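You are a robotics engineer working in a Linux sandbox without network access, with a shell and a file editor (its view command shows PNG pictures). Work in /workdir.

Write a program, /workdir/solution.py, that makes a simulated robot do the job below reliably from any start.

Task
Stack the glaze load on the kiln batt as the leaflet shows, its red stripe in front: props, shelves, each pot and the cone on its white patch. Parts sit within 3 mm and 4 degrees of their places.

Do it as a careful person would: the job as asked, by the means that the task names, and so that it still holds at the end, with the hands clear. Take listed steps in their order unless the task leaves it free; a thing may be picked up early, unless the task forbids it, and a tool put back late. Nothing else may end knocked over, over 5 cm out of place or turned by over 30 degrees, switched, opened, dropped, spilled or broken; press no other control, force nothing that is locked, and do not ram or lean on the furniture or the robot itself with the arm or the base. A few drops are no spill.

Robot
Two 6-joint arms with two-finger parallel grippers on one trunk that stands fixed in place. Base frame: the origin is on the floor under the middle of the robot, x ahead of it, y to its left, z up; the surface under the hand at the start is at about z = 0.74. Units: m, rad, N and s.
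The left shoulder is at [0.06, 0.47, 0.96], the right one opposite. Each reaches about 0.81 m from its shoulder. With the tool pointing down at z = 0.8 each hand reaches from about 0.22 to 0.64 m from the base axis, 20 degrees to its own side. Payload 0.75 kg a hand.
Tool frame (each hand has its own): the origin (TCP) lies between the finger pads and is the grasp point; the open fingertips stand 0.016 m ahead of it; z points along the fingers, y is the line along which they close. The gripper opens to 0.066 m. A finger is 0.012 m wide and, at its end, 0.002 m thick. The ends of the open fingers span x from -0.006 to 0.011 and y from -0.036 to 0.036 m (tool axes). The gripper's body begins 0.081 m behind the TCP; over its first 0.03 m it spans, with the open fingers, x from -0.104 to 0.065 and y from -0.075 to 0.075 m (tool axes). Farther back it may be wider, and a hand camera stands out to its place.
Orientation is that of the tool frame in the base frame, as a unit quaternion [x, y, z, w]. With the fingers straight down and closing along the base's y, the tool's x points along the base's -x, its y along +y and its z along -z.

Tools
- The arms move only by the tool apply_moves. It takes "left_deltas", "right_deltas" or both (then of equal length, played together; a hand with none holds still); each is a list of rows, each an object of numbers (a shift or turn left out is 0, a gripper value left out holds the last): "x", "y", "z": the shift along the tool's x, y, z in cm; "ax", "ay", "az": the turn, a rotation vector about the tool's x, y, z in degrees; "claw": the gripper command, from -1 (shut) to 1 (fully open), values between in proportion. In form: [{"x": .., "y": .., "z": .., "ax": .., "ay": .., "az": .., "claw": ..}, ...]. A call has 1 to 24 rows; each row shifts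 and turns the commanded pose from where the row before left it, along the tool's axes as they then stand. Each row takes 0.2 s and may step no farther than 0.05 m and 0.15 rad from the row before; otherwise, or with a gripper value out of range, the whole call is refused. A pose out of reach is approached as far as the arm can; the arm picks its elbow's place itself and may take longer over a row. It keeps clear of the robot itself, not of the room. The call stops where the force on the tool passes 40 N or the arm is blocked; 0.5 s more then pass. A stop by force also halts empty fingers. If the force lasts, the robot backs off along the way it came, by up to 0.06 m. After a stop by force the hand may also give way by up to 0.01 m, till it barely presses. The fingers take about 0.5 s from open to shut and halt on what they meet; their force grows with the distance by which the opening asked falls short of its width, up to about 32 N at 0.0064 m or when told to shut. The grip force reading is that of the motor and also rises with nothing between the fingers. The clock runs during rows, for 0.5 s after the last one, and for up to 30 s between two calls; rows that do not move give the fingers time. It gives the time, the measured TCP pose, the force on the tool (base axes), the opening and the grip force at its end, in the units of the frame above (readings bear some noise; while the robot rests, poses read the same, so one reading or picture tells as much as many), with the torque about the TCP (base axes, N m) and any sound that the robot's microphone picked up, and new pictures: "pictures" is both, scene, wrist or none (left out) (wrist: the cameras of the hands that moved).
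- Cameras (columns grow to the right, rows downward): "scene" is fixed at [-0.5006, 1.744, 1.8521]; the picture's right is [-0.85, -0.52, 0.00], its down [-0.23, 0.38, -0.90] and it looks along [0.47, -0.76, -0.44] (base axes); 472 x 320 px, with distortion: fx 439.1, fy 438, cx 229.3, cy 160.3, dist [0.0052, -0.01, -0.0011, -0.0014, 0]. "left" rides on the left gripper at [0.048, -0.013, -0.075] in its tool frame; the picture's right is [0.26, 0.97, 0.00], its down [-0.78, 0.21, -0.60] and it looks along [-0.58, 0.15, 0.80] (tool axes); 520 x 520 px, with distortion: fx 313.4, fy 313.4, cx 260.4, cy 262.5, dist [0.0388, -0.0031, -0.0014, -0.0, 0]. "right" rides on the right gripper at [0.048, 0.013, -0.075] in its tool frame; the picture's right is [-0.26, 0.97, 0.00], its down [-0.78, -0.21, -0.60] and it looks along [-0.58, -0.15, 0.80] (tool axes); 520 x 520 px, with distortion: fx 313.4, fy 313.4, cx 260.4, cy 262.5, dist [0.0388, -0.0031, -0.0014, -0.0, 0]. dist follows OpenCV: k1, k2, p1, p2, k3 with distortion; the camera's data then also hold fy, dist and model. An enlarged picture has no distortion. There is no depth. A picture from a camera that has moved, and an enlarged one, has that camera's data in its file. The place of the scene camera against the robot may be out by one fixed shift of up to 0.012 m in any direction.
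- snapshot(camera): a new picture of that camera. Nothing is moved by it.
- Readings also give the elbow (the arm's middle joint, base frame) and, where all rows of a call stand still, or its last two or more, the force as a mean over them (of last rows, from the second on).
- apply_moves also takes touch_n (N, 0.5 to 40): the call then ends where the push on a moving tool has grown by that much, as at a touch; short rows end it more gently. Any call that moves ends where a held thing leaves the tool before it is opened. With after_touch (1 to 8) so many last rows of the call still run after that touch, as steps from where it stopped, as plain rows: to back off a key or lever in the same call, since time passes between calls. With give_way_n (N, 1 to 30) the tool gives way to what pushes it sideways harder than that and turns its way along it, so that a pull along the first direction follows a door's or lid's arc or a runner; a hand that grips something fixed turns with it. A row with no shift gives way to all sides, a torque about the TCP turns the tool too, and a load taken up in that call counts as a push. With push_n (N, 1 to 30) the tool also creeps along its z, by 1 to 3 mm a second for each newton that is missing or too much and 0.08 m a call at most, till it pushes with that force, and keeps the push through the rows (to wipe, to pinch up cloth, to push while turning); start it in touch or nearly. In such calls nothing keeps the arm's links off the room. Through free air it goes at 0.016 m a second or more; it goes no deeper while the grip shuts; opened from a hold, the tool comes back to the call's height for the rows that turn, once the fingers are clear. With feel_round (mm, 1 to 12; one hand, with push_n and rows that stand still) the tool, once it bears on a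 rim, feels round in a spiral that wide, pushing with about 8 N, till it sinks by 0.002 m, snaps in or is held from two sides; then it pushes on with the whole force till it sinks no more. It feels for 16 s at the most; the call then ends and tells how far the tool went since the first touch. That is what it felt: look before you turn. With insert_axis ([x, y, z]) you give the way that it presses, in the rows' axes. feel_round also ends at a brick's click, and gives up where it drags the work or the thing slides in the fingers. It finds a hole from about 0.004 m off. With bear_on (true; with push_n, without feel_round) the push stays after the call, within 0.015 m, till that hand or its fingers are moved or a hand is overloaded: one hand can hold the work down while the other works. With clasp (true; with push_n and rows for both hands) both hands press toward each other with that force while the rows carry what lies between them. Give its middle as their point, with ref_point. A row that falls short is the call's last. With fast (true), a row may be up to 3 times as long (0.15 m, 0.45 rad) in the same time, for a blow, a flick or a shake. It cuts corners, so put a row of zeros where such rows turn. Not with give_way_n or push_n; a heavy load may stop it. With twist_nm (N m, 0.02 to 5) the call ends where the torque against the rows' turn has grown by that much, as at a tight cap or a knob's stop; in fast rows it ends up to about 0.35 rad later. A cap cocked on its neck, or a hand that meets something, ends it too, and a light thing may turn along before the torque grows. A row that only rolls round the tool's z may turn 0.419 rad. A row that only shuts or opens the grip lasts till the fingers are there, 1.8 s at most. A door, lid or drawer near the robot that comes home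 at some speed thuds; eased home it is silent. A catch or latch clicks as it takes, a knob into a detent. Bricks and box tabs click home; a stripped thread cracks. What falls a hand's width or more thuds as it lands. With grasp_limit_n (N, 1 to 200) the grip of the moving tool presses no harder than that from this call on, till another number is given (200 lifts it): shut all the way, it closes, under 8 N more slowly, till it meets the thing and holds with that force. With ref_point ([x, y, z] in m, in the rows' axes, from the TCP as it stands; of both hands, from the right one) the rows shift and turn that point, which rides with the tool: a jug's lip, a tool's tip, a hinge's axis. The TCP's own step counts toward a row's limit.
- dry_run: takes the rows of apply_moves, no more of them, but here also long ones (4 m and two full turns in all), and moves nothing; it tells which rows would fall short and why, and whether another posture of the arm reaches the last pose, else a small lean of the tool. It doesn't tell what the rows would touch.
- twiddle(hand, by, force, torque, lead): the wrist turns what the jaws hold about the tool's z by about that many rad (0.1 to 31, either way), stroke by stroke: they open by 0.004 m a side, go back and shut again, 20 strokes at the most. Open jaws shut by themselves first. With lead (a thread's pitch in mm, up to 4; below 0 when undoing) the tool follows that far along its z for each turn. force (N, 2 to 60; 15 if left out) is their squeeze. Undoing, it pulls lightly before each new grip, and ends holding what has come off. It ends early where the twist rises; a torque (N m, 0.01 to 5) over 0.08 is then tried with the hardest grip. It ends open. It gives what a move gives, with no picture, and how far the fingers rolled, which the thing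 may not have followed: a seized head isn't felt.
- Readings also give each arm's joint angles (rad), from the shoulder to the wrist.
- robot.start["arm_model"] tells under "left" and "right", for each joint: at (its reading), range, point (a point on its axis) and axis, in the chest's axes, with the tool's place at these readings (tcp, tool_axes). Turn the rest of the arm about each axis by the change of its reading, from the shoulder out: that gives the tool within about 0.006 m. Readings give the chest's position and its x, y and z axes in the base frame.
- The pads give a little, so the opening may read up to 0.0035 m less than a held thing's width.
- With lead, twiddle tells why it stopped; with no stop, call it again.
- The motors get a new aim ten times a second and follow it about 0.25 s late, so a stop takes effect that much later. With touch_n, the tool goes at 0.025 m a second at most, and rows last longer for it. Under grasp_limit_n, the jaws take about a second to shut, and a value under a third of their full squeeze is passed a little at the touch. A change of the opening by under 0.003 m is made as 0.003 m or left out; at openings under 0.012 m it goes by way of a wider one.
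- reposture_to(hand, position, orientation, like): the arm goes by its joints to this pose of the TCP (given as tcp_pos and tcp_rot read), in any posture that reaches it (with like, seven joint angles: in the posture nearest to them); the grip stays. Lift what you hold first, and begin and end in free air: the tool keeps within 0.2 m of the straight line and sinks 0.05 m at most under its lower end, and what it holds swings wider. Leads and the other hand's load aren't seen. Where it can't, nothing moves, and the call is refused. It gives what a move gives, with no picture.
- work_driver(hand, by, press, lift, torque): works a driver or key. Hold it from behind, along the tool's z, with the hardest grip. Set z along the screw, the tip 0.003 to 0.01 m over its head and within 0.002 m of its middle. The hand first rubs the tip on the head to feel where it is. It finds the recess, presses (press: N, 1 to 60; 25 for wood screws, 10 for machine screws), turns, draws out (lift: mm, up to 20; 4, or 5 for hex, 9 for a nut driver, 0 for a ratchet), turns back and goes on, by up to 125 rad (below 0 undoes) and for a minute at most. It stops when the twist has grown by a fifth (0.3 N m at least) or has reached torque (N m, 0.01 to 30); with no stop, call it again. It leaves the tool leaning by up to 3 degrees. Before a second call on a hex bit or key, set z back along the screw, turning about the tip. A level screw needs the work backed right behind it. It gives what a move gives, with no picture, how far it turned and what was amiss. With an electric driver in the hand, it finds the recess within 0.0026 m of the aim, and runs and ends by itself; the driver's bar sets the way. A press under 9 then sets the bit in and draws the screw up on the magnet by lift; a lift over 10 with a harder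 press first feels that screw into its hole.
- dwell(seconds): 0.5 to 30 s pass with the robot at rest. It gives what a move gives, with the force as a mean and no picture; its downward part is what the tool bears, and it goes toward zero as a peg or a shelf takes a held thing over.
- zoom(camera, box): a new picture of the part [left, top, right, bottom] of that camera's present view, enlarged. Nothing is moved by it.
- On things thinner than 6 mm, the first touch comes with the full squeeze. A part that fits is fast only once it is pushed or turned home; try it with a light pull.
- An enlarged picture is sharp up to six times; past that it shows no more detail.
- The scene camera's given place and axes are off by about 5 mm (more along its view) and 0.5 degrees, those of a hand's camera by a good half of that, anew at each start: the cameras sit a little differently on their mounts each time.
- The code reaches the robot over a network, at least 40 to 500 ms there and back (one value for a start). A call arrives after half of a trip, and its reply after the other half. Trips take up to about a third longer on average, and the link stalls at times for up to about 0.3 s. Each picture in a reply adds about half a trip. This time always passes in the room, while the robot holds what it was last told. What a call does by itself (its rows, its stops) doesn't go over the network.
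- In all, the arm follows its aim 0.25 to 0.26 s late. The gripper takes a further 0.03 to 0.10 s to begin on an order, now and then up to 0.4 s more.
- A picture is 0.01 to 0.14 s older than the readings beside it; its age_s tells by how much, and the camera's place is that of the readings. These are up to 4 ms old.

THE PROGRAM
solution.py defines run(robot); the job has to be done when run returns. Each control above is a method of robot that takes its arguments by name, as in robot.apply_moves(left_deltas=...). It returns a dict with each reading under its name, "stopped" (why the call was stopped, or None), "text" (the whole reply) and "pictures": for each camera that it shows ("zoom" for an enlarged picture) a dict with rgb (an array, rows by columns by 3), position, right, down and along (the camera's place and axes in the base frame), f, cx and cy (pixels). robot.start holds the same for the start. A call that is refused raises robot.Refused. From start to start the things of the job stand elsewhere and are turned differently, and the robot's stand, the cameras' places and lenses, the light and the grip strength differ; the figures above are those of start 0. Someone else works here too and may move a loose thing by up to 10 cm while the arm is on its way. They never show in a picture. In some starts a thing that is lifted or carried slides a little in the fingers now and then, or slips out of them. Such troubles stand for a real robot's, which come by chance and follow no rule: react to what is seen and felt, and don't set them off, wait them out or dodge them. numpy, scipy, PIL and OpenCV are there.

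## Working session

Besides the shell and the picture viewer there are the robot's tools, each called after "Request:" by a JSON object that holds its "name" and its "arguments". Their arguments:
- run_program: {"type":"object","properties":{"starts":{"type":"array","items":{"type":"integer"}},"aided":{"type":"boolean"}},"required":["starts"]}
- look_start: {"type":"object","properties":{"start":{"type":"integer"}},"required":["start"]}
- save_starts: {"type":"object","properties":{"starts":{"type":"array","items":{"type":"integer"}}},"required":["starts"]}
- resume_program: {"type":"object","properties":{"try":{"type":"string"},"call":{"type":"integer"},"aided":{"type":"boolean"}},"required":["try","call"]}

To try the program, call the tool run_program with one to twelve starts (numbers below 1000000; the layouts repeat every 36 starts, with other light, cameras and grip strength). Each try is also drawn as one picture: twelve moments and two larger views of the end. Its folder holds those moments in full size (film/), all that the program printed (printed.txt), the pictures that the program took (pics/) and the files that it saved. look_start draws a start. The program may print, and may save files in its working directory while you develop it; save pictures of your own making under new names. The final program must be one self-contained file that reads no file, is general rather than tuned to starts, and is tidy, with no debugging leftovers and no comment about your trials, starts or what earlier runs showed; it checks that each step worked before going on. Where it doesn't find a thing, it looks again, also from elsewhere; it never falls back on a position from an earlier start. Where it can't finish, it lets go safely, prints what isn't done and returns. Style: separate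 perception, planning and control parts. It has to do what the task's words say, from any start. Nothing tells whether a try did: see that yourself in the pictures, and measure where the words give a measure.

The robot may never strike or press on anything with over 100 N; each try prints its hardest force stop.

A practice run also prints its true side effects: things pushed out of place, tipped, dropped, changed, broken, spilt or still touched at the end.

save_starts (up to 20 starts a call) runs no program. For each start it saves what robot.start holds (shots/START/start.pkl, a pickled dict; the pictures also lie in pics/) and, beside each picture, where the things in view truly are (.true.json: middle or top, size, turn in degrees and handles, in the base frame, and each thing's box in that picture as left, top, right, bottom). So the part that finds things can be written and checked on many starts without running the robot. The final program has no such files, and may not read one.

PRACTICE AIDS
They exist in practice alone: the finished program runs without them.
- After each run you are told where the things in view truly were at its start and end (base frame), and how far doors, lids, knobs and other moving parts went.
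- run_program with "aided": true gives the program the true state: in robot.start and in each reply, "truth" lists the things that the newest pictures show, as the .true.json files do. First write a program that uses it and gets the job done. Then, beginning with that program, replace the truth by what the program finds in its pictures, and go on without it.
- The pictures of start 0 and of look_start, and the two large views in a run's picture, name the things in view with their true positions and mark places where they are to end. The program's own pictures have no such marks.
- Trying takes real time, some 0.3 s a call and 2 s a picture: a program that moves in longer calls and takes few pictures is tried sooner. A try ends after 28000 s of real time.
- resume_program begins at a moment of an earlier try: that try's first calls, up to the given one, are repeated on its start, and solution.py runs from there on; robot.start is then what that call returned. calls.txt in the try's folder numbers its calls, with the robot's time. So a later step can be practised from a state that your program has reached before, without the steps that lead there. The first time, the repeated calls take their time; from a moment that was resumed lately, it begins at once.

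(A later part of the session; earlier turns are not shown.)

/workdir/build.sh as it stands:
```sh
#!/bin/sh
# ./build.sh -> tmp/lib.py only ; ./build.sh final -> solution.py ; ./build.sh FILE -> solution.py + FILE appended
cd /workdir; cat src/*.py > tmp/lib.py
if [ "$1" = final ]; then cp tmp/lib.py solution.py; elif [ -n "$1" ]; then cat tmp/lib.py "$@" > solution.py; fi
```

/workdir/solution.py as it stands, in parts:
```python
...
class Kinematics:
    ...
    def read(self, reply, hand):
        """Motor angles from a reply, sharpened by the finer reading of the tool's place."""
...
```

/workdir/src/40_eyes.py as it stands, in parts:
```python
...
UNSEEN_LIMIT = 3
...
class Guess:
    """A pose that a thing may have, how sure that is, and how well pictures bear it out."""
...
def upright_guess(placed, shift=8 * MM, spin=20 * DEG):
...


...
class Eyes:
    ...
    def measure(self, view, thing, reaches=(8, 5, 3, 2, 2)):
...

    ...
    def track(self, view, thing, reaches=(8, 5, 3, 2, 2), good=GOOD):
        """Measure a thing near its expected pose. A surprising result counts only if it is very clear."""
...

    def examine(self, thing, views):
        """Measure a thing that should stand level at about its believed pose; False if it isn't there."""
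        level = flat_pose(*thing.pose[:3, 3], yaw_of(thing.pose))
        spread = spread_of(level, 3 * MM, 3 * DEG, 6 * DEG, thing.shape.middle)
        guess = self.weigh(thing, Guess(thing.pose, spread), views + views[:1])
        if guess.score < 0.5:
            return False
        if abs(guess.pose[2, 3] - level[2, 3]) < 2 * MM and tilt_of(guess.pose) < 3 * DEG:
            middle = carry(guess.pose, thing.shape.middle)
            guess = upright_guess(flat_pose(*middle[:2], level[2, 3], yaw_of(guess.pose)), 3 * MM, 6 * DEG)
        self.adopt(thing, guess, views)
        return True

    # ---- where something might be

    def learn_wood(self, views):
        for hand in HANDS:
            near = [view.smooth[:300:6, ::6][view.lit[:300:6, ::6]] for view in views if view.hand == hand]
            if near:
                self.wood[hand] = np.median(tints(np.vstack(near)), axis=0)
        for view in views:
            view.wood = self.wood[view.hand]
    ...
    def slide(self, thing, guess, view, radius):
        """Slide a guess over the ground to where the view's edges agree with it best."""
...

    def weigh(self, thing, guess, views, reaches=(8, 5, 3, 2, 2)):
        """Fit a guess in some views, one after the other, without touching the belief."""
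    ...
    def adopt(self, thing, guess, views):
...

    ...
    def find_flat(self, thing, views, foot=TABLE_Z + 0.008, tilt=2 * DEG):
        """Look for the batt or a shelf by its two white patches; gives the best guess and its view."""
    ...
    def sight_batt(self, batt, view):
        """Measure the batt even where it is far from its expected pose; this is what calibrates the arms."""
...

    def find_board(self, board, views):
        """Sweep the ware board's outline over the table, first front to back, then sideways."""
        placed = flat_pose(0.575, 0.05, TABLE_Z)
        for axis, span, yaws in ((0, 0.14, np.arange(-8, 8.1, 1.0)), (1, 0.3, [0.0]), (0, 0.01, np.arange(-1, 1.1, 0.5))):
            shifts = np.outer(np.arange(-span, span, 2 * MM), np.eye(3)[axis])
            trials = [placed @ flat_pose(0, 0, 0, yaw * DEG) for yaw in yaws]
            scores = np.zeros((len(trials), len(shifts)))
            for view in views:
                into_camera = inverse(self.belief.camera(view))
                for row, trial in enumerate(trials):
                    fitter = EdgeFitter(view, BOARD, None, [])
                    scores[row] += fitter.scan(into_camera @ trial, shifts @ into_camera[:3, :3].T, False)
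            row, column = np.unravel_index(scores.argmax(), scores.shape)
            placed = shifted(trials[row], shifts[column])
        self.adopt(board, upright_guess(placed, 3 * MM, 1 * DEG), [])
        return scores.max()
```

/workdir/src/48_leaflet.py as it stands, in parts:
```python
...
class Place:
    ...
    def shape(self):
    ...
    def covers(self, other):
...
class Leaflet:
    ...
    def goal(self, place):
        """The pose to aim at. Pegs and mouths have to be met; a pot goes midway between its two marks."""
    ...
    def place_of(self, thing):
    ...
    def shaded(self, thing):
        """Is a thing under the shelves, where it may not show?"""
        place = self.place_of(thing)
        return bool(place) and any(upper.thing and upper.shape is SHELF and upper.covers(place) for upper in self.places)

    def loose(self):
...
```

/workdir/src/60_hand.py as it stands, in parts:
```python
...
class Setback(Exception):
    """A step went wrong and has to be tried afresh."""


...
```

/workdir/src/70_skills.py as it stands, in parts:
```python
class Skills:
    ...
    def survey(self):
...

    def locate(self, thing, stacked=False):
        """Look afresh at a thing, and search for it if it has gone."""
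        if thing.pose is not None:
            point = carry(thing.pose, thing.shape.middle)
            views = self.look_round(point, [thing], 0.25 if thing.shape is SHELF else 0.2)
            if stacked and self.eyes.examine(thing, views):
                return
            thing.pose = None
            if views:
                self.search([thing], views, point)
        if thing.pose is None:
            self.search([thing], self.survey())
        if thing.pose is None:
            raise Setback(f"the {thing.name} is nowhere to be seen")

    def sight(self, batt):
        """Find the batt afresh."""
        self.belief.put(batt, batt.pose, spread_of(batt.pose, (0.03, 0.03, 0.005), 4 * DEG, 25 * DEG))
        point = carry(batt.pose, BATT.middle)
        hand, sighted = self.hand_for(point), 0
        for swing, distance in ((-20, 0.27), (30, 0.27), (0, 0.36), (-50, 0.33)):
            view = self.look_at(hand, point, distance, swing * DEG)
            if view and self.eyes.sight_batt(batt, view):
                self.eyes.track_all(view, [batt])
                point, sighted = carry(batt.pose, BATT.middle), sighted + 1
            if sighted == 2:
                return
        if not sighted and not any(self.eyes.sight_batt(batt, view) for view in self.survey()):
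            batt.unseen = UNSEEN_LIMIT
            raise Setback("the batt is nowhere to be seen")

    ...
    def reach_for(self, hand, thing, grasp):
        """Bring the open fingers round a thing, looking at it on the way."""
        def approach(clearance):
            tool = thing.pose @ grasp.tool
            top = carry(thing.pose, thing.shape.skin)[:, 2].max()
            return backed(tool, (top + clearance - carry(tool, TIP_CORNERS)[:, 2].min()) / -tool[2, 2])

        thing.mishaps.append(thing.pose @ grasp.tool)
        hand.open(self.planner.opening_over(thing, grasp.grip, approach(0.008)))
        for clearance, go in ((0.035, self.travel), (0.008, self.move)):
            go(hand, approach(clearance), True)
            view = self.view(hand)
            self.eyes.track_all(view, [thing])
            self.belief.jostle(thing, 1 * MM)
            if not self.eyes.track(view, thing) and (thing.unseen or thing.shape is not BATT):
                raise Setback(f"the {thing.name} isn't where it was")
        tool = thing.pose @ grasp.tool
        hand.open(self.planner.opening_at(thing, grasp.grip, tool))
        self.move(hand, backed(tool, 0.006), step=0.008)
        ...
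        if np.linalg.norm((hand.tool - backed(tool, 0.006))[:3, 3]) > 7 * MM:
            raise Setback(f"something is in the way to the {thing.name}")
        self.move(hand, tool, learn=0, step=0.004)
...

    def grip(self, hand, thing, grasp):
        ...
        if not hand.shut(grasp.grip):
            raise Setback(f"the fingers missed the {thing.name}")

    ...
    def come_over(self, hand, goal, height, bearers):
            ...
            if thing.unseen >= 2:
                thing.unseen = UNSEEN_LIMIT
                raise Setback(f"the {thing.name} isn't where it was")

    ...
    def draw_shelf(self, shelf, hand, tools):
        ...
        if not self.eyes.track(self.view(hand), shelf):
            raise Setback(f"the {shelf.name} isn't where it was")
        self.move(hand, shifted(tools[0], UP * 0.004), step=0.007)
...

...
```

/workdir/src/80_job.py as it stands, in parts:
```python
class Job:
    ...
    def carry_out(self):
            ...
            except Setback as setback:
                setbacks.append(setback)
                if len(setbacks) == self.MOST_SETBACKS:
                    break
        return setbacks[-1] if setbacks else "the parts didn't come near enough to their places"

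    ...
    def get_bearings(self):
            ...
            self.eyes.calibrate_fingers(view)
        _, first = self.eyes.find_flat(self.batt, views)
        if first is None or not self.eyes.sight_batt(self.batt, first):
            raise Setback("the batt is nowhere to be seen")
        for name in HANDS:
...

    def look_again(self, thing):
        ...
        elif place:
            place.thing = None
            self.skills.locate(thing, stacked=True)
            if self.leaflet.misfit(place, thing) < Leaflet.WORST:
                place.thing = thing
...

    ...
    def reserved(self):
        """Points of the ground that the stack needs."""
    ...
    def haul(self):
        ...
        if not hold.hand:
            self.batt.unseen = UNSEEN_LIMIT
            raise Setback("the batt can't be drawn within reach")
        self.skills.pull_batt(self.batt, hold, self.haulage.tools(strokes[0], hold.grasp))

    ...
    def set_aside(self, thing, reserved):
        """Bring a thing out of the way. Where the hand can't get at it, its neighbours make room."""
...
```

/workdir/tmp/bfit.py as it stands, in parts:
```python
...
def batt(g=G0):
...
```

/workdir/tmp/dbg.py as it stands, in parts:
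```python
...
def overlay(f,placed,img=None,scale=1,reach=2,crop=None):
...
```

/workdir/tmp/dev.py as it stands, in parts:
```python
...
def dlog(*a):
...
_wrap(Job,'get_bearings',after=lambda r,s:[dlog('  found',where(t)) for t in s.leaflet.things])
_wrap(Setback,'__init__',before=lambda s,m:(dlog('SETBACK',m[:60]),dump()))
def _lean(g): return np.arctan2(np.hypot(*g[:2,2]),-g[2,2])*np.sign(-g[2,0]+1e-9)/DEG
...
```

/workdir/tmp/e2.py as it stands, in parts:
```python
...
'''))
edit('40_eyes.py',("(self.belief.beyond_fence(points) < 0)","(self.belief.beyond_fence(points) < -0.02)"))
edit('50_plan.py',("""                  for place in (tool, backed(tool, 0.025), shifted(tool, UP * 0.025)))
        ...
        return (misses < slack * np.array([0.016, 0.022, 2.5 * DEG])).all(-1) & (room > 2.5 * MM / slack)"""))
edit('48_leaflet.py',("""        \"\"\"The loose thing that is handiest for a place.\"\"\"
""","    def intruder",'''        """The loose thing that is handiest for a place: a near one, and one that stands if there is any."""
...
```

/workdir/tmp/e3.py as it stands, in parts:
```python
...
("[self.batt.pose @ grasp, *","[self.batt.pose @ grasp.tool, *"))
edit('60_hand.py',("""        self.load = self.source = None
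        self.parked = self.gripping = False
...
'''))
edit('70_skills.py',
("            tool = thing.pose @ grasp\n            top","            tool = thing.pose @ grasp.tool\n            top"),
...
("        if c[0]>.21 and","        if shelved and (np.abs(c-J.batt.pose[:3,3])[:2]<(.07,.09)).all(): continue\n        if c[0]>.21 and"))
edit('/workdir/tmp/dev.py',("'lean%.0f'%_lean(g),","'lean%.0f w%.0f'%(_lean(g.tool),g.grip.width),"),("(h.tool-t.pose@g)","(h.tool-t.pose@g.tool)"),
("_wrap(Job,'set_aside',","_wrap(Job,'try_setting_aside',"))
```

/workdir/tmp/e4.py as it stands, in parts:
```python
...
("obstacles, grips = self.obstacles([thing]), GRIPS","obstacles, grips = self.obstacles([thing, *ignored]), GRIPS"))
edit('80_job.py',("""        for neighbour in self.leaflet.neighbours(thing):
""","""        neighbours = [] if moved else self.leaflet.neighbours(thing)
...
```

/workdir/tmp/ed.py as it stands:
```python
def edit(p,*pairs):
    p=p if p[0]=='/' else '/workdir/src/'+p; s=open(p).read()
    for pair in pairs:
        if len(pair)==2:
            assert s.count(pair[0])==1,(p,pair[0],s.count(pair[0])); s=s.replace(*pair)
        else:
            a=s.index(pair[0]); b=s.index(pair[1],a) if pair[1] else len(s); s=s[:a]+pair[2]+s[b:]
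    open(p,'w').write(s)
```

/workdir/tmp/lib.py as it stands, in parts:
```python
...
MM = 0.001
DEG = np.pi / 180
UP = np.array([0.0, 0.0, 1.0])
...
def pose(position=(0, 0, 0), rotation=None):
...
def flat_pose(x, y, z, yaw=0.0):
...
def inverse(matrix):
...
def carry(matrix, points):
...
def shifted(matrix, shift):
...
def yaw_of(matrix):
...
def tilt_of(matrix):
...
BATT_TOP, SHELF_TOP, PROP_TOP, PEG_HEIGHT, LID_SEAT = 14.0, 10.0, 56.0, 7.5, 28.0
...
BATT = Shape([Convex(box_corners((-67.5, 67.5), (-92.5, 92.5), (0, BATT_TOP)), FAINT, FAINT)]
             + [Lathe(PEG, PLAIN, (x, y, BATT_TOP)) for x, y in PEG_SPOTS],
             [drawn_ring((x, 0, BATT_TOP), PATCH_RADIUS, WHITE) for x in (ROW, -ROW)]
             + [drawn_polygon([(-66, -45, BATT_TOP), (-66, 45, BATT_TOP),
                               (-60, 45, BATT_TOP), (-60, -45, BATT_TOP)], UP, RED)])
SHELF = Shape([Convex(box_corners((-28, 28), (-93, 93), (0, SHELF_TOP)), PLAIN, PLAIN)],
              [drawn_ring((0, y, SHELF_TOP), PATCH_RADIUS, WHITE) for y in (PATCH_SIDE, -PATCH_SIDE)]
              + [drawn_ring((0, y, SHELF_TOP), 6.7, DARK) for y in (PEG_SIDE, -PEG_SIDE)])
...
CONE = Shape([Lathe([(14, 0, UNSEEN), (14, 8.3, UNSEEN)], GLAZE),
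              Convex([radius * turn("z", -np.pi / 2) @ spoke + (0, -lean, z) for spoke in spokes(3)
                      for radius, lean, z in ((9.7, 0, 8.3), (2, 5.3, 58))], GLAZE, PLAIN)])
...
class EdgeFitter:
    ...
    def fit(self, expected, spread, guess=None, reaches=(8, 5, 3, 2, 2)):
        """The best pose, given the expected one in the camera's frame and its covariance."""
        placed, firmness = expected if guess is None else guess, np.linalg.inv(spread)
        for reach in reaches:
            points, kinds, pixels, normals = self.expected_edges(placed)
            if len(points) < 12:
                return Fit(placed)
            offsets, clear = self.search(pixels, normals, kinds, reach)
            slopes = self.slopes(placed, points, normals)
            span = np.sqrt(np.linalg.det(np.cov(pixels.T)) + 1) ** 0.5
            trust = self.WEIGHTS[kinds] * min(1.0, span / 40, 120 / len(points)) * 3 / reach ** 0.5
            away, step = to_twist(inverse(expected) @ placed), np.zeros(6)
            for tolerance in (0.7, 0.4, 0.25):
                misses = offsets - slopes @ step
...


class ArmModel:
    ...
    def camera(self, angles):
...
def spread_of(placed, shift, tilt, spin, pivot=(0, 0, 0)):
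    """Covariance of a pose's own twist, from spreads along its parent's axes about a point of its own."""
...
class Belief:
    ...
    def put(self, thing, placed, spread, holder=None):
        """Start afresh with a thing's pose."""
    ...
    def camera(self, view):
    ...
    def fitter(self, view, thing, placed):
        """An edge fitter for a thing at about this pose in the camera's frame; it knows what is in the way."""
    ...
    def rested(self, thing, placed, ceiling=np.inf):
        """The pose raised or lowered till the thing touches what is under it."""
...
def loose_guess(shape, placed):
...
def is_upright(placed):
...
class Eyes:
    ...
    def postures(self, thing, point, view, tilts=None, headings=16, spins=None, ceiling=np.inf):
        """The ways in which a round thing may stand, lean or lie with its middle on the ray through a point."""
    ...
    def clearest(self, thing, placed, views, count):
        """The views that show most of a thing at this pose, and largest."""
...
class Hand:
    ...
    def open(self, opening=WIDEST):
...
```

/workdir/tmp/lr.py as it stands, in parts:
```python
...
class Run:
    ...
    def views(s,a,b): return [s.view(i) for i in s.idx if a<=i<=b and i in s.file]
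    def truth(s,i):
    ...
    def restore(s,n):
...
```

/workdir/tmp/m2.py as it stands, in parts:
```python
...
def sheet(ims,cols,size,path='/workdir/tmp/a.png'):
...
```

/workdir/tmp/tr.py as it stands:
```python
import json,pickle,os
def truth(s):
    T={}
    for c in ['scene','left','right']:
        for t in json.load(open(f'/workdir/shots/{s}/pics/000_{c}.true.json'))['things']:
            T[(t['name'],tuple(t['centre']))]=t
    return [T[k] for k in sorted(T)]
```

```bash
cd /workdir; cat > tmp/e1.py <<'E'
from ed import edit
edit('40_eyes.py',
('    def examine(self, thing, views):','    # ---- where something might be','''    def examine(self, thing, height, views):
        """Measure a thing that should stand level at a height, near its believed pose; False if it isn't there."""
        def fitted(guesses):
            guesses = [self.slide(thing, guess, view, 0.01) for guess in guesses for view in views] + guesses
            return max((self.weigh(thing, guess, views + views[:1]) for guess in guesses), key=lambda guess: guess.score)

        spins = (0, 120, 240) if thing.shape is CONE else (0,)
        level = fitted([upright_guess(flat_pose(*thing.pose[:2, 3], height, yaw_of(thing.pose) + spin * DEG), 3 * MM, 6 * DEG)
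                        for spin in spins])
        spread = spread_of(level.pose, 3 * MM, 3 * DEG, 6 * DEG, thing.shape.middle)
        free = fitted([Guess(shifted(level.pose, UP * rise), spread) for rise in (0, PEG_HEIGHT * MM)])
        rise = free.pose[2, 3] - height
        askew = rise > 2 * MM or rise > -1 * MM and tilt_of(free.pose) > 3 * DEG
        best = free if askew and free.score > level.score + 0.02 else level
        if best.score > 0.5:
            self.adopt(thing, best, views)
        return best.score > 0.5

'''),
('''    def find_board(self''','''    def find_batt(self, batt, views):
        """Sight the batt in the best of some views."""
        ranked = sorted(views, key=lambda view: -self.find_flat(batt, [view])[0].score)
        return any(self.sight_batt(batt, view) for view in ranked)

    def find_board(self'''))
edit('48_leaflet.py',
('''        """Is a thing under the shelves, where it may not show?"""
        place = self.place_of(thing)
        return bool(place) and any(upper.thing and upper.shape is SHELF and upper.covers(place) for upper in self.places)
''','''        """Is a thing under a shelf, where it may not show?"""
        place = self.place_of(thing)
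        return bool(place) and any(upper.thing and upper.shape is SHELF and upper.covers(place)
                                   and upper.spot[0] == place.spot[0] for upper in self.places)
'''))
edit('60_hand.py',
('''    """A step went wrong and has to be tried afresh."""
''','''    """A step went wrong and has to be tried afresh. A thing that is given as lost is looked for first."""

    def __init__(self, reason, lost=None):
        super().__init__(reason)
        self.lost = lost
'''))
edit('70_skills.py',
('''    def locate(self, thing, stacked=False):
        """Look afresh at a thing, and search for it if it has gone."""''','''    def locate(self, thing, seat=None):
        """Look afresh at a thing, which may be expected on a seat in the stack, and search for it if it has gone."""'''),
('if stacked and self.eyes.examine(thing, views):','if seat is not None and views and self.eyes.examine(thing, seat[2, 3], views):'),
('''        if not sighted and not any(self.eyes.sight_batt(batt, view) for view in self.survey()):
            batt.unseen = UNSEEN_LIMIT
            raise Setback("the batt is nowhere to be seen")''','''        if not sighted and not self.eyes.find_batt(batt, self.survey()):
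            raise Setback("the batt is nowhere to be seen", batt)'''),
('''            if not self.eyes.track(view, thing) and (thing.unseen or thing.shape is not BATT):
                raise Setback(f"the {thing.name} isn't where it was")''','''            # From close by too little of the batt may show for a measurement.
            if not self.eyes.track(view, thing) and (thing.shape is not BATT or self.eyes.measure(view, thing).share < 0.4):
                raise Setback(f"the {thing.name} isn't where it was", thing)'''),
('''raise Setback(f"something is in the way to the {thing.name}")''','''raise Setback(f"something is in the way to the {thing.name}", thing)'''),
('''raise Setback(f"the fingers missed the {thing.name}")''','''raise Setback(f"the fingers missed the {thing.name}", thing)'''),
('''                thing.unseen = UNSEEN_LIMIT
                raise Setback(f"the {thing.name} isn't where it was")''','''                raise Setback(f"the {thing.name} isn't where it was", thing)'''),
('''raise Setback(f"the {shelf.name} isn't where it was")''','''raise Setback(f"the {shelf.name} isn't where it was", shelf)'''))
edit('80_job.py',
('''                setbacks.append(setback)
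''','''                setbacks.append(setback)
                if setback.lost:
                    setback.lost.unseen = UNSEEN_LIMIT
'''),
('''        _, first = self.eyes.find_flat(self.batt, views)
        if first is None or not self.eyes.sight_batt(self.batt, first):
''','''        if not self.eyes.find_batt(self.batt, views):
'''),
('''            place.thing = None
            self.skills.locate(thing, stacked=True)
''','''            place.thing = None
            self.skills.locate(thing, self.leaflet.goal(place))
'''),
('''            self.batt.unseen = UNSEEN_LIMIT
            raise Setback("the batt can't be drawn within reach")''','''            raise Setback("the batt can't be drawn within reach", self.batt)'''),
('''            thing.unseen = UNSEEN_LIMIT
            raise Setback(f"the {thing.name} can't be taken where it is")''','''            raise Setback(f"the {thing.name} can't be taken where it is", thing)'''),
('''        self.skills.locate(thing, stacked=True)
        self.set_aside(thing, self.reserved())''','''        self.skills.locate(thing, self.leaflet.goal(place))
        self.set_aside(thing, self.reserved())'''),
('''            self.skills.locate(thing, stacked=True)
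        if self.leaflet.sits''','''            self.skills.locate(thing, self.leaflet.goal(place))
        if self.leaflet.sits'''))
edit('/workdir/tmp/dev.py',("before=lambda s,m:(dlog('SETBACK'","before=lambda s,m,*a:(dlog('SETBACK'"))
E
cd tmp; python3 e1.py; cd ..; ./build.sh; grep -n "stacked=\|UNSEEN_LIMIT" src/*.py; grep -n -B12 -A6 -m1 "isn't where" runs/016_start105/dev.txt | cut -c1-170;  grep -n -A22 -m1 "SETBACK" runs/016_start114/dev.txt | cut -c1-150
```

```text
src/40_eyes.py:4:UNSEEN_LIMIT = 3
src/70_skills.py:274:        thing.unseen = UNSEEN_LIMIT
src/70_skills.py:298:        batt.unseen = UNSEEN_LIMIT
src/70_skills.py:317:        shelf.unseen = UNSEEN_LIMIT
src/70_skills.py:332:            thing.unseen = UNSEEN_LIMIT
src/80_job.py:28:                    setback.lost.unseen = UNSEEN_LIMIT
src/80_job.py:62:                if thing.unseen >= UNSEEN_LIMIT and not self.leaflet.shaded(thing)]
109-[312 619s]   open moved [-0.1  0.2 -0.4]
110-[317 632s] located 0.00 prop [255 -73 786] tilt0 yaw60 err[-5.4  0.8  0.4] T0 Y42
111-[317 632s] SITS prop [ 0.7 -0.6  0.1] tilt0.1 yaw61.0 fit0.32 TRUE [0. 0. 0.] T0 Y42
112-[320 646s] located 0.84 green cup [ 336 -189  763] tilt0 yaw-7 err[-6.4  0.5  0.6] T0 Y-10
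113-[320 646s] reach right lean-7 w52 green cup [ 336 -189  763] tilt0 yaw-7 err[-6.4  0.5  0.6] T0 Y-10
114-[324 654s]   at grasp [0.3 0.2 0. ] share 0.82 open 66.0
115-[325 656s]   shut 48.0 19.4
116-[337 672s]   lined [-0.2  0.4  1.3] calls 9
117-[338 674s]   open moved [-0.  -1.3  0.5]
118-[341 682s] located 0.51 green cup [252   4 768] tilt4 yaw-42 err[-5.6  3.1 -8.4] T0 Y-48
119-[341 682s] OFF green cup [-2.9  4.2 -8.8] tilt3.6 yaw-41.1 fit3.38 TRUE [-2.  1.  0.] T0 Y-48
120-[341 682s] reach left lean-7 w52 green cup [252   4 768] tilt4 yaw-42 err[-5.6  3.1 -8.4] T0 Y-48
121:[344 694s] SETBACK the green cup isn't where it was
122-[345 695s] OFF green cup [-3.1  5.  -8. ] tilt4.0 yaw-42.0 fit3.29 TRUE [-2.  1.  0.] T0 Y-48
123-[345 695s] reach left lean0 w52 green cup [252   5 768] tilt4 yaw-43 err[-5.8  3.7 -7.6] T0 Y-48
124-[347 705s] SETBACK the green cup isn't where it was
125-[347 705s] OFF green cup [-3.   5.  -7.9] tilt4.0 yaw-42.1 fit3.28 TRUE [-2.  1.  0.] T0 Y-48
126-[347 705s] reach right lean-14 w52 green cup [252   5 768] tilt4 yaw-43 err[-5.9  3.7 -7.5] T0 Y-48
127-[351 721s] SETBACK the green cup isn't where it was
107:[282 656s] SETBACK the pink cup isn't where it was
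108-[285 664s] located 0.78 pink cup [ 352 -236  762] tilt22 yaw176 err[ 6.1 -3.7 -4.8] T20 Y148
109-[285 664s] reach right lean7 w52 pink cup [ 352 -236  762] tilt22 yaw176 err[ 6.1 -3.7 -4.8] T20 Y148
110-[287 672s] SETBACK the pink cup isn't where it was
111-[291 686s] located 0.74 pink cup [ 351 -237  767] tilt20 yaw-159 err[ 5.3 -4.9 -0.4] T20 Y148
112-[291 686s] reach right lean-7 w52 pink cup [ 351 -237  767] tilt20 yaw-159 err[ 5.3 -4.9 -0.4] T20 Y148
113-[295 697s]   at grasp [-0.8 -0.9 -1.2] share 0.64 open 65.7
114-[296 698s]   shut 49.9 20.6
115-[297 700s] SETBACK the pink cup sits in the fingers in an unknown way
116-[312 718s]   touch [0.1 0.8 9.1] [-4.2, -1.7, 11.6]
117-[314 720s]   open moved [-0.5  0.1 -0.1]
118-[315 722s] AGAIN pink cup 3
119-[317 729s] located 0.78 pink cup [ 350 -242  762] tilt0 yaw18 err[ 5.1 -4.7 -0.2] T0 Y145
120-[319 738s] located 0.79 pink cup [ 350 -242  762] tilt0 yaw17 err[ 5.  -4.7  0. ] T0 Y145
121-[319 738s] reach right lean0 w52 pink cup [ 350 -242  762] tilt0 yaw17 err[ 5.  -4.7  0. ] T0 Y145
122-[323 746s]   at grasp [-0.9 -0.1 -0.7] share 0.73 open 66.0
123-[324 747s]   shut 47.7 21.3
124-[333 764s]   lined [-0.2 -0.   1.1] calls 6
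125-[334 766s]   open moved [0.  0.1 0.6]
126-[337 774s] located 0.00 pink cup [323   5 776] tilt0 yaw-32 err[ 9.2 -4.1 -0.5] T0 Y91
127-[337 774s] SITS pink cup [-1.3  0.4  0.2] tilt0.2 yaw-29.8 fit0.45 TRUE [-2.   0.6  0. ] T0 Y92
128-[340 788s] located 0.00 half shelf [498 233 758] tilt0 yaw-1 err[13.  -6.7  1. ] T0 Y0
129-[340 788s] reach left lean0 w56 half shelf [498 233 758] tilt0 yaw-1 err[13.  -6.7  1. ] T0 Y0
```

```bash
cd /workdir; cat > tmp/t21.py <<'E'
from lr import *
R=Run('016_start105'); Lf,B,E,P=R.restore(344)
V=R.views(339,341); pl=Lf.places[4]; t=pl.stock[0]
g=Lf.goal(pl)
for dx,dy in ((0,0),(2,2),(-3,1),(4,-4),(0,5)):
    Lf,B,E,P=R.restore(344); pl=Lf.places[4]; t=pl.stock[0]
    B.put(t,shifted(g,(dx*MM,dy*MM,0)),upright_guess(g).spread)
    t0=time.time(); ok=E.examine(t,g[2,3],V)
    print(ok,(inverse(g)@t.pose)[:3,3]*1e3,tilt_of(t.pose)/DEG,[round(E.measure(v,t).share,2) for v in V],time.time()-t0)
R=Run('016_start76'); print([l[:130] for l in open(R.dir+'/dev.txt') if 'cone' in l][-14:])
E
cd tmp; python3 t21.py
```

```text
True [-1.99  0.65 -0.  ] 0.07638700135067614 [np.float64(0.86), np.float64(0.85)] 0.8782546520233154
True [-1.99  0.65 -0.01] 0.07674300564681986 [np.float64(0.87), np.float64(0.85)] 0.6802380084991455
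True [-2.    0.64  0.01] 0.0843429199384117 [np.float64(0.86), np.float64(0.85)] 0.6724386215209961
True [-1.99  0.65 -0.  ] 0.07808825520879384 [np.float64(0.86), np.float64(0.85)] 0.6586117744445801
True [-1.99  0.64  0.01] 0.07589663096980674 [np.float64(0.86), np.float64(0.85)] 0.6603586673736572
['[507 1060s] located 0.58 cone [272 -44 848] tilt7 yaw-2 err[ 7.6 -0.6 -0.6] T0 Y-120\n', '[507 1060s] OFF cone [ 0.1  1.5 -0.4] tilt6.8 yaw-1.9 fit1.77 TRUE [-1.  0. -0.] T0 Y-120\n', '[507 1060s] reach right lean14 w28 cone [272 -44 848] tilt7 yaw-2 err[ 7.6 -0.6 -0.6] T0 Y-120\n', "[508 1065s] SETBACK the cone isn't where it was\n", '[508 1065s] OFF cone [ 0.   1.5 -0.4] tilt6.8 yaw-1.9 fit1.77 TRUE [-1.  0. -0.] T0 Y-120\n', '[508 1065s] reach right lean-21 w28 cone [272 -44 848] tilt7 yaw-2 err[ 7.6 -0.6 -0.6] T0 Y-120\n', '[516 1084s] SETBACK the cone sits in the fingers in an unknown way\n', '[530 1100s] AGAIN cone 3\n', '[534 1114s] located 0.76 cone [274 -42 849] tilt0 yaw-118 err[ 9.1  1.2 -0. ] T0 Y-120\n', '[536 1124s] located 0.73 cone [274 -42 849] tilt0 yaw-116 err[9.2 1.  0.1] T0 Y-120\n', '[536 1124s] reach left lean-7 w28 cone [274 -42 849] tilt0 yaw-116 err[9.2 1.  0.1] T0 Y-120\n', '[557 1174s] located 0.00 cone [274 -43 849] tilt0 yaw-1 err[ 9.4  1.5 -0. ] T0 Y0\n', '[557 1174s] SITS cone [ 0.4 -0.2 -0. ] tilt0.1 yaw-0.8 fit0.24 TRUE [ 0. -1. -0.] T0 Y0\n', '[590 1255s]    end cone [ 0.7 -0.4  0.1] tilt0.3 yaw0.4 fit0.25 TRUE [ 0. -1. -0.] T0 Y0 0\n']
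```

```bash
cd /workdir; cat > tmp/t22.py <<'E'
from lr import *
R=Run('016_start114'); print([i for i in R.idx if 270<i<300])
Lf,B,E,P=R.restore(282); t=Lf.places[5].stock[0]
print([l[:130] for l in open(R.dir+'/dev.txt') if 'pink' in l][:5])
ims=[]
for a,b in ((278,280),(284,285),(289,291)):
    Lf,B,E,P=R.restore(282); t=Lf.places[5].stock[0]; V=R.views(a,b)
    pt=carry(t.pose,t.shape.middle); t.pose=None
    guesses=E.postures(t,pt,V[0]); chosen=E.clearest(t,guesses[0].pose,V,3)
    slid=sorted((E.slide(t,g,chosen[0],.02) for g in guesses),key=lambda g:-g.score)
    print([v.n for v in chosen])
    for g in [g for g in slid if not is_upright(g.pose)][:4]:
        g1=E.weigh(t,g,chosen); g2=E.weigh(t,loose_guess(t.shape,g1.pose),chosen,(4,3,2))
        r=B.rested(t,g2.pose,carry(g2.pose,t.shape.middle)[2])
        g3=E.weigh(t,E.slide(t,loose_guess(t.shape,r),chosen[0],.012),chosen); g3=E.weigh(t,loose_guess(t.shape,g3.pose),chosen,(4,3,2))
        r3=B.rested(t,g3.pose,carry(g3.pose,t.shape.middle)[2])
        print('  ',carry(g2.pose,t.shape.middle)*1e3,'tilt %.0f sc %.2f sunk %.1f'%(tilt_of(g2.pose)/DEG,g2.score,(r-g2.pose)[2,3]*1e3),'->',carry(g3.pose,t.shape.middle)*1e3,'tilt %.0f sc %.2f sunk %.1f'%(tilt_of(g3.pose)/DEG,g3.score,(r3-g3.pose)[2,3]*1e3))
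    for v in chosen:
        s=inverse(B.camera(v))@g3.pose; ims.append(cv2.resize(overlay(B.fitter(v,t,s),s,scale=3,crop=1.5),(330,330)))
print([x['centre'] for x in R.truth(285) if 'pink' in x['name']])
sheet(ims,3)
E
cd tmp; python3 t22.py; cat m2.py | head -20
```

```text
[272, 274, 277, 278, 279, 280, 281, 282, 284, 285, 286, 287, 290, 291, 292, 293, 297]
['[23 72s]   found pink cup [ 352 -236  766] tilt21 yaw-117 err[ 5.  -4.  -1.2] T20 Y148\n', '[280 647s] located 0.76 pink cup [ 353 -235  759] tilt22 yaw152 err[ 7.2 -2.8 -8.4] T20 Y148\n', '[280 647s] reach right lean-14 w52 pink cup [ 353 -235  759] tilt22 yaw152 err[ 7.2 -2.8 -8.4] T20 Y148\n', "[282 656s] SETBACK the pink cup isn't where it was\n", '[285 664s] located 0.78 pink cup [ 352 -236  762] tilt22 yaw176 err[ 6.1 -3.7 -4.8] T20 Y148\n']
[280, 279]
   [ 353.19 -235.8   756.89] tilt 22 sc 0.53 sunk 10.4 -> [ 353.25 -235.84  756.73] tilt 22 sc 0.56 sunk 10.6
   [ 352.87 -236.97  760.13] tilt 19 sc 0.52 sunk 7.9 -> [ 351.16 -236.87  766.26] tilt 19 sc 0.80 sunk 0.6
   [ 352.38 -235.59  760.55] tilt 33 sc 0.34 sunk 7.9 -> [ 353.23 -236.84  757.71] tilt 24 sc 0.48 sunk 9.8
   [ 351.84 -235.34  756.49] tilt 19 sc 0.46 sunk 10.7 -> [ 353.22 -235.84  756.87] tilt 22 sc 0.54 sunk 10.4
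[285, 284]
   [ 351.05 -236.81  766.39] tilt 19 sc 0.82 sunk 0.5 -> [ 351.04 -236.84  766.4 ] tilt 19 sc 0.82 sunk 0.5
   [ 351.83 -235.75  761.72] tilt 33 sc 0.34 sunk 6.7 -> [ 352.38 -236.21  760.31] tilt 30 sc 0.34 sunk 8.0
   [ 352.73 -237.17  760.19] tilt 19 sc 0.50 sunk 7.7 -> [ 351.05 -236.83  766.38] tilt 20 sc 0.81 sunk 0.5
   [ 344.09 -234.11  766.45] tilt 13 sc 0.38 sunk -0.9 -> [ 350.32 -232.86  757.57] tilt 15 sc 0.42 sunk 8.5
[291, 290]
   [ 351.21 -236.86  766.56] tilt 19 sc 0.78 sunk 0.3 -> [ 351.2  -236.85  766.64] tilt 19 sc 0.78 sunk 0.2
   [ 347.55 -237.    764.53] tilt 6 sc 0.48 sunk -0.8 -> [ 353.23 -236.07  757.23] tilt 22 sc 0.54 sunk 10.1
   [ 353.17 -237.06  759.82] tilt 19 sc 0.52 sunk 8.3 -> [ 351.22 -236.88  766.52] tilt 19 sc 0.79 sunk 0.3
   [ 352.3  -234.7   760.58] tilt 32 sc 0.35 sunk 7.8 -> [ 352.39 -234.73  760.32] tilt 32 sc 0.33 sunk 8.0
[[0.346, -0.232, 0.767]]
import pickle,numpy as np,cv2,glob,sys
from PIL import Image
def sheet(ims,cols,size,path='/workdir/tmp/a.png'):
    ims=[cv2.resize(np.ascontiguousarray(i),(size,size),interpolation=cv2.INTER_AREA) for i in ims]; ims+=[ims[0]*0]*(-len(ims)%cols)
    Image.fromarray(np.vstack([np.hstack(ims[i:i+cols]) for i in range(0,len(ims),cols)])).save(path)Traceback (most recent call last):
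  File "/workdir/tmp/t22.py", line 21, in <module>
    sheet(ims,3)
    ~~~~~^^^^^^^
TypeError: sheet() missing 1 required positional argument: 'size'
```

```bash
cd /workdir; cat tmp/t9.py; tail -qn1 runs/016*/dev.txt; cd tmp; cp lib.py lib_old.py; cat > e1.py <<'E'
from ed import edit
edit('20_view.py',
('''        """The best pose, given the expected one in the camera's frame and its covariance."""
        placed, firmness = expected if guess is None else guess, np.linalg.inv(spread)
''','''        """The best pose, given the expected one in the camera's frame and its covariance.

        A wide search may be drawn to a stronger edge close by, so a narrow one is made as well.
        """
        searches = [reaches] + [reaches[-3:]] * (len(reaches) > 3)
        fits = [self.refine(expected if guess is None else guess, expected, np.linalg.inv(spread), search)
                for search in searches]
        return max(fits, key=lambda fit: fit.share)

    def refine(self, placed, expected, firmness, reaches):
        """Move a pose onto the edges within so many pixels, round by round."""
'''))
E
python3 e1.py; cd ..; ./build.sh; cd tmp; sed -i 's/^sheet(ims,3)//' t22.py; python3 t22.py | tail -16
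```

```text
from dbg import *
def perceive(s):
    S,V=load(s); Lf=Leaflet(); B=Belief(S,Lf.things); E=Eyes(B); batt=Lf.batt
    V=[v for v in V if not v.tag.startswith('near')]; E.learn_wood([v for v in V if v.tag=='survey'])
    for v in V: v.wood=E.wood[v.hand]
    for v in V[:2]: E.calibrate_fingers(v)
    for v in V:
        if v.tag=='batt': E.sight_batt(batt,v)
    E.find_board(Lf.board,[v for v in V if v.tag=='survey'])
    for x in Lf.kinds[0]: E.find_shelf(x,V)
    for k in Lf.kinds[1:]: E.find_round(k,V)
    return S,V,Lf,B,E
if __name__=='__main__':
  ims=[]
  for s in map(int,sys.argv[1:]):
    S,V,Lf,B,E=perceive(s); pickle.dump([t.pose for t in Lf.things],open(f'poses{s}.pkl','wb'))
    print(s,[t.name for t in Lf.things if t.pose is None])
    for t in Lf.things:
        if t.pose is not None and not is_upright(t.pose):
            print(t.name,carry(t.pose,t.shape.middle)*1e3,'tilt%.0f head%.0f'%(tilt_of(t.pose)/DEG,np.arctan2(t.pose[1,2],t.pose[0,2])/DEG),Planner(B).setting_aside(t,np.zeros((0,3))).cost)
            for v in E.clearest(t,t.pose,V,2):
                X=B.seen_from(v,t); ims.append(overlay(B.fitter(v,t,X),X,scale=3,crop=2.2))
  sheet(ims,4,280)
[573 1242s] cpu 92.914896939
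[421 999s] cpu 105.08692207
[572 1346s] cpu 87.90033088
[504 1221s] cpu 79.322895588
[614 1301s] cpu 101.815587095
[591 1260s] cpu 90.22504244
[650 1455s] cpu 101.613385359
[592 1295s] cpu 76.736763042
[280, 279]
   [ 351.19 -236.84  766.22] tilt 19 sc 0.79 sunk 0.6 -> [ 351.16 -236.85  766.24] tilt 19 sc 0.79 sunk 0.6
   [ 352.87 -236.97  760.13] tilt 19 sc 0.52 sunk 7.9 -> [ 351.17 -236.89  766.24] tilt 19 sc 0.79 sunk 0.6
   [ 351.18 -236.87  766.09] tilt 19 sc 0.79 sunk 0.7 -> [ 351.16 -236.85  766.2 ] tilt 19 sc 0.80 sunk 0.6
   [ 345.48 -229.53  767.76] tilt 28 sc 0.37 sunk 0.3 -> [ 345.85 -229.25  766.77] tilt 28 sc 0.36 sunk 1.2
[285, 284]
   [ 351.05 -236.81  766.39] tilt 19 sc 0.82 sunk 0.5 -> [ 351.04 -236.84  766.4 ] tilt 19 sc 0.82 sunk 0.5
   [ 351.98 -237.02  763.66] tilt 21 sc 0.41 sunk 3.7 -> [ 351.05 -236.8   766.4 ] tilt 20 sc 0.83 sunk 0.5
   [ 352.6  -237.19  760.5 ] tilt 19 sc 0.50 sunk 7.4 -> [ 351.05 -236.85  766.36] tilt 20 sc 0.82 sunk 0.5
   [ 344.09 -234.11  766.45] tilt 13 sc 0.38 sunk -0.9 -> [ 350.32 -232.86  757.57] tilt 15 sc 0.42 sunk 8.5
[291, 290]
   [ 351.18 -236.84  766.61] tilt 19 sc 0.78 sunk 0.2 -> [ 351.21 -236.85  766.57] tilt 19 sc 0.77 sunk 0.3
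   [ 345.9  -230.2   768.26] tilt 26 sc 0.36 sunk -0.4 -> [ 346.14 -230.07  766.76] tilt 26 sc 0.34 sunk 1.0
   [ 351.2  -236.84  766.63] tilt 19 sc 0.77 sunk 0.2 -> [ 351.21 -236.87  766.59] tilt 19 sc 0.77 sunk 0.3
   [ 351.43 -237.79  765.77] tilt 20 sc 0.62 sunk 1.2 -> [ 351.2  -236.84  766.55] tilt 19 sc 0.78 sunk 0.3
[[0.346, -0.232, 0.767]]
```

```bash
cd /workdir/tmp; (python3 t9.py 4 6 8 9 11 > a1.txt 2>&1 &) ; time python3 t9.py 13 22 24 30 33 2>&1 | cut -c1-110; sleep 20; cut -c1-110 a1.txt
```

```text
13 []
yellow vase [ 515.84 -369.23  760.1 ] tilt91 head-107 6.3780319993548975
22 []
cone [ 452.04 -474.61  749.84] tilt105 head-78 6.1383652841091045
24 ['prop']
pink cup [ 337.4  -231.88  764.98] tilt18 head178 1.0565001537059793
30 ['blue vase', 'prop']
green cup [ 322.07 -219.49  763.55] tilt87 head-177 5.770793777187275
cone [ 395.56 -453.95  770.72] tilt29 head-92 1.1491886688165889
33 ['pink cup']
lid [ 626.14 -252.59  755.3 ] tilt175 head170 10.334540834214385
prop [396.24 420.27 751.4 ] tilt91 head80 7.190303198599687
4 ['yellow vase']
cone [ 481.15 -452.19  772.53] tilt31 head-90 4.302607943691678
6 ['prop']
pink cup [ 352.18 -237.25  766.02] tilt19 head179 1.3186482098607801
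yellow vase [ 525.11 -471.39  761.38] tilt91 head-97 6.770021539041201
prop [431.43 425.42 751.08] tilt96 head86 8.058579158388904
8 []
green cup [368.49 -81.11 763.95] tilt89 head176 6.477794974498132
yellow vase [ 550.93 -412.22  760.02] tilt92 head-118 6.601159485386473
9 []
prop [453.95 570.1  750.92] tilt88 head95 7.826547399042115
11 ['yellow vase']
blue vase [ 621.41 -307.39  762.71] tilt92 head-90 6.975522440942256
real	2m10.958s
user	2m8.380s
sys	0m0.794s
```

```bash
cd /workdir/tmp; cp lib.py lib_new.py; cp lib_old.py lib.py; (python3 t9.py 4 6 11 > a1.txt 2>&1 &) ; python3 t9.py 24 30 33 2>&1 | cut -c1-110; sleep 10; cut -c1-110 a1.txt; cp lib_new.py lib.py; python3 -c "
from tr import truth
for s in (33,):
    T=truth(s); print([(x['name'],x['centre'],x['tilt']) for x in (T.values() if isinstance(T,dict) else T) if 'lid' in x['name'] or 'pot' in x['name']])"
```

```text
24 ['prop']
pink cup [ 337.8  -231.59  765.07] tilt18 head178 1.0531836594660178
30 ['blue vase', 'yellow vase', 'prop']
green cup [ 320.73 -219.89  764.07] tilt87 head-177 5.559505318957785
cone [ 393.87 -453.38  772.03] tilt29 head-92 1.1553644454763277
33 ['pink cup']
lid [ 625.8  -252.62  755.64] tilt175 head172 10.293456530264727
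prop [396.13 420.15 751.48] tilt91 head80 7.192204759886053
4 ['yellow vase']
cone [ 480.91 -452.13  772.48] tilt31 head-90 4.356087463431325
6 ['prop']
pink cup [ 352.32 -236.99  766.23] tilt19 head179 1.3222747277435627
yellow vase [ 525.45 -471.27  760.98] tilt90 head-97 6.755074192266001
prop [431.17 426.28 752.34] tilt96 head86 8.715313431128585
11 ['yellow vase']
blue vase [ 620.91 -307.67  762.8 ] tilt92 head-90 6.976221817521646
[('ink pot lid', [0.631, -0.25, 0.765], 0), ('purple ink pot', [0.488, -0.188, 0.769], 0)]
```

```bash
cd /workdir; ./build.sh tmp/dev.py; python3 -c "import ast;ast.parse(open('solution.py').read())"
```

```text
(no output)
```

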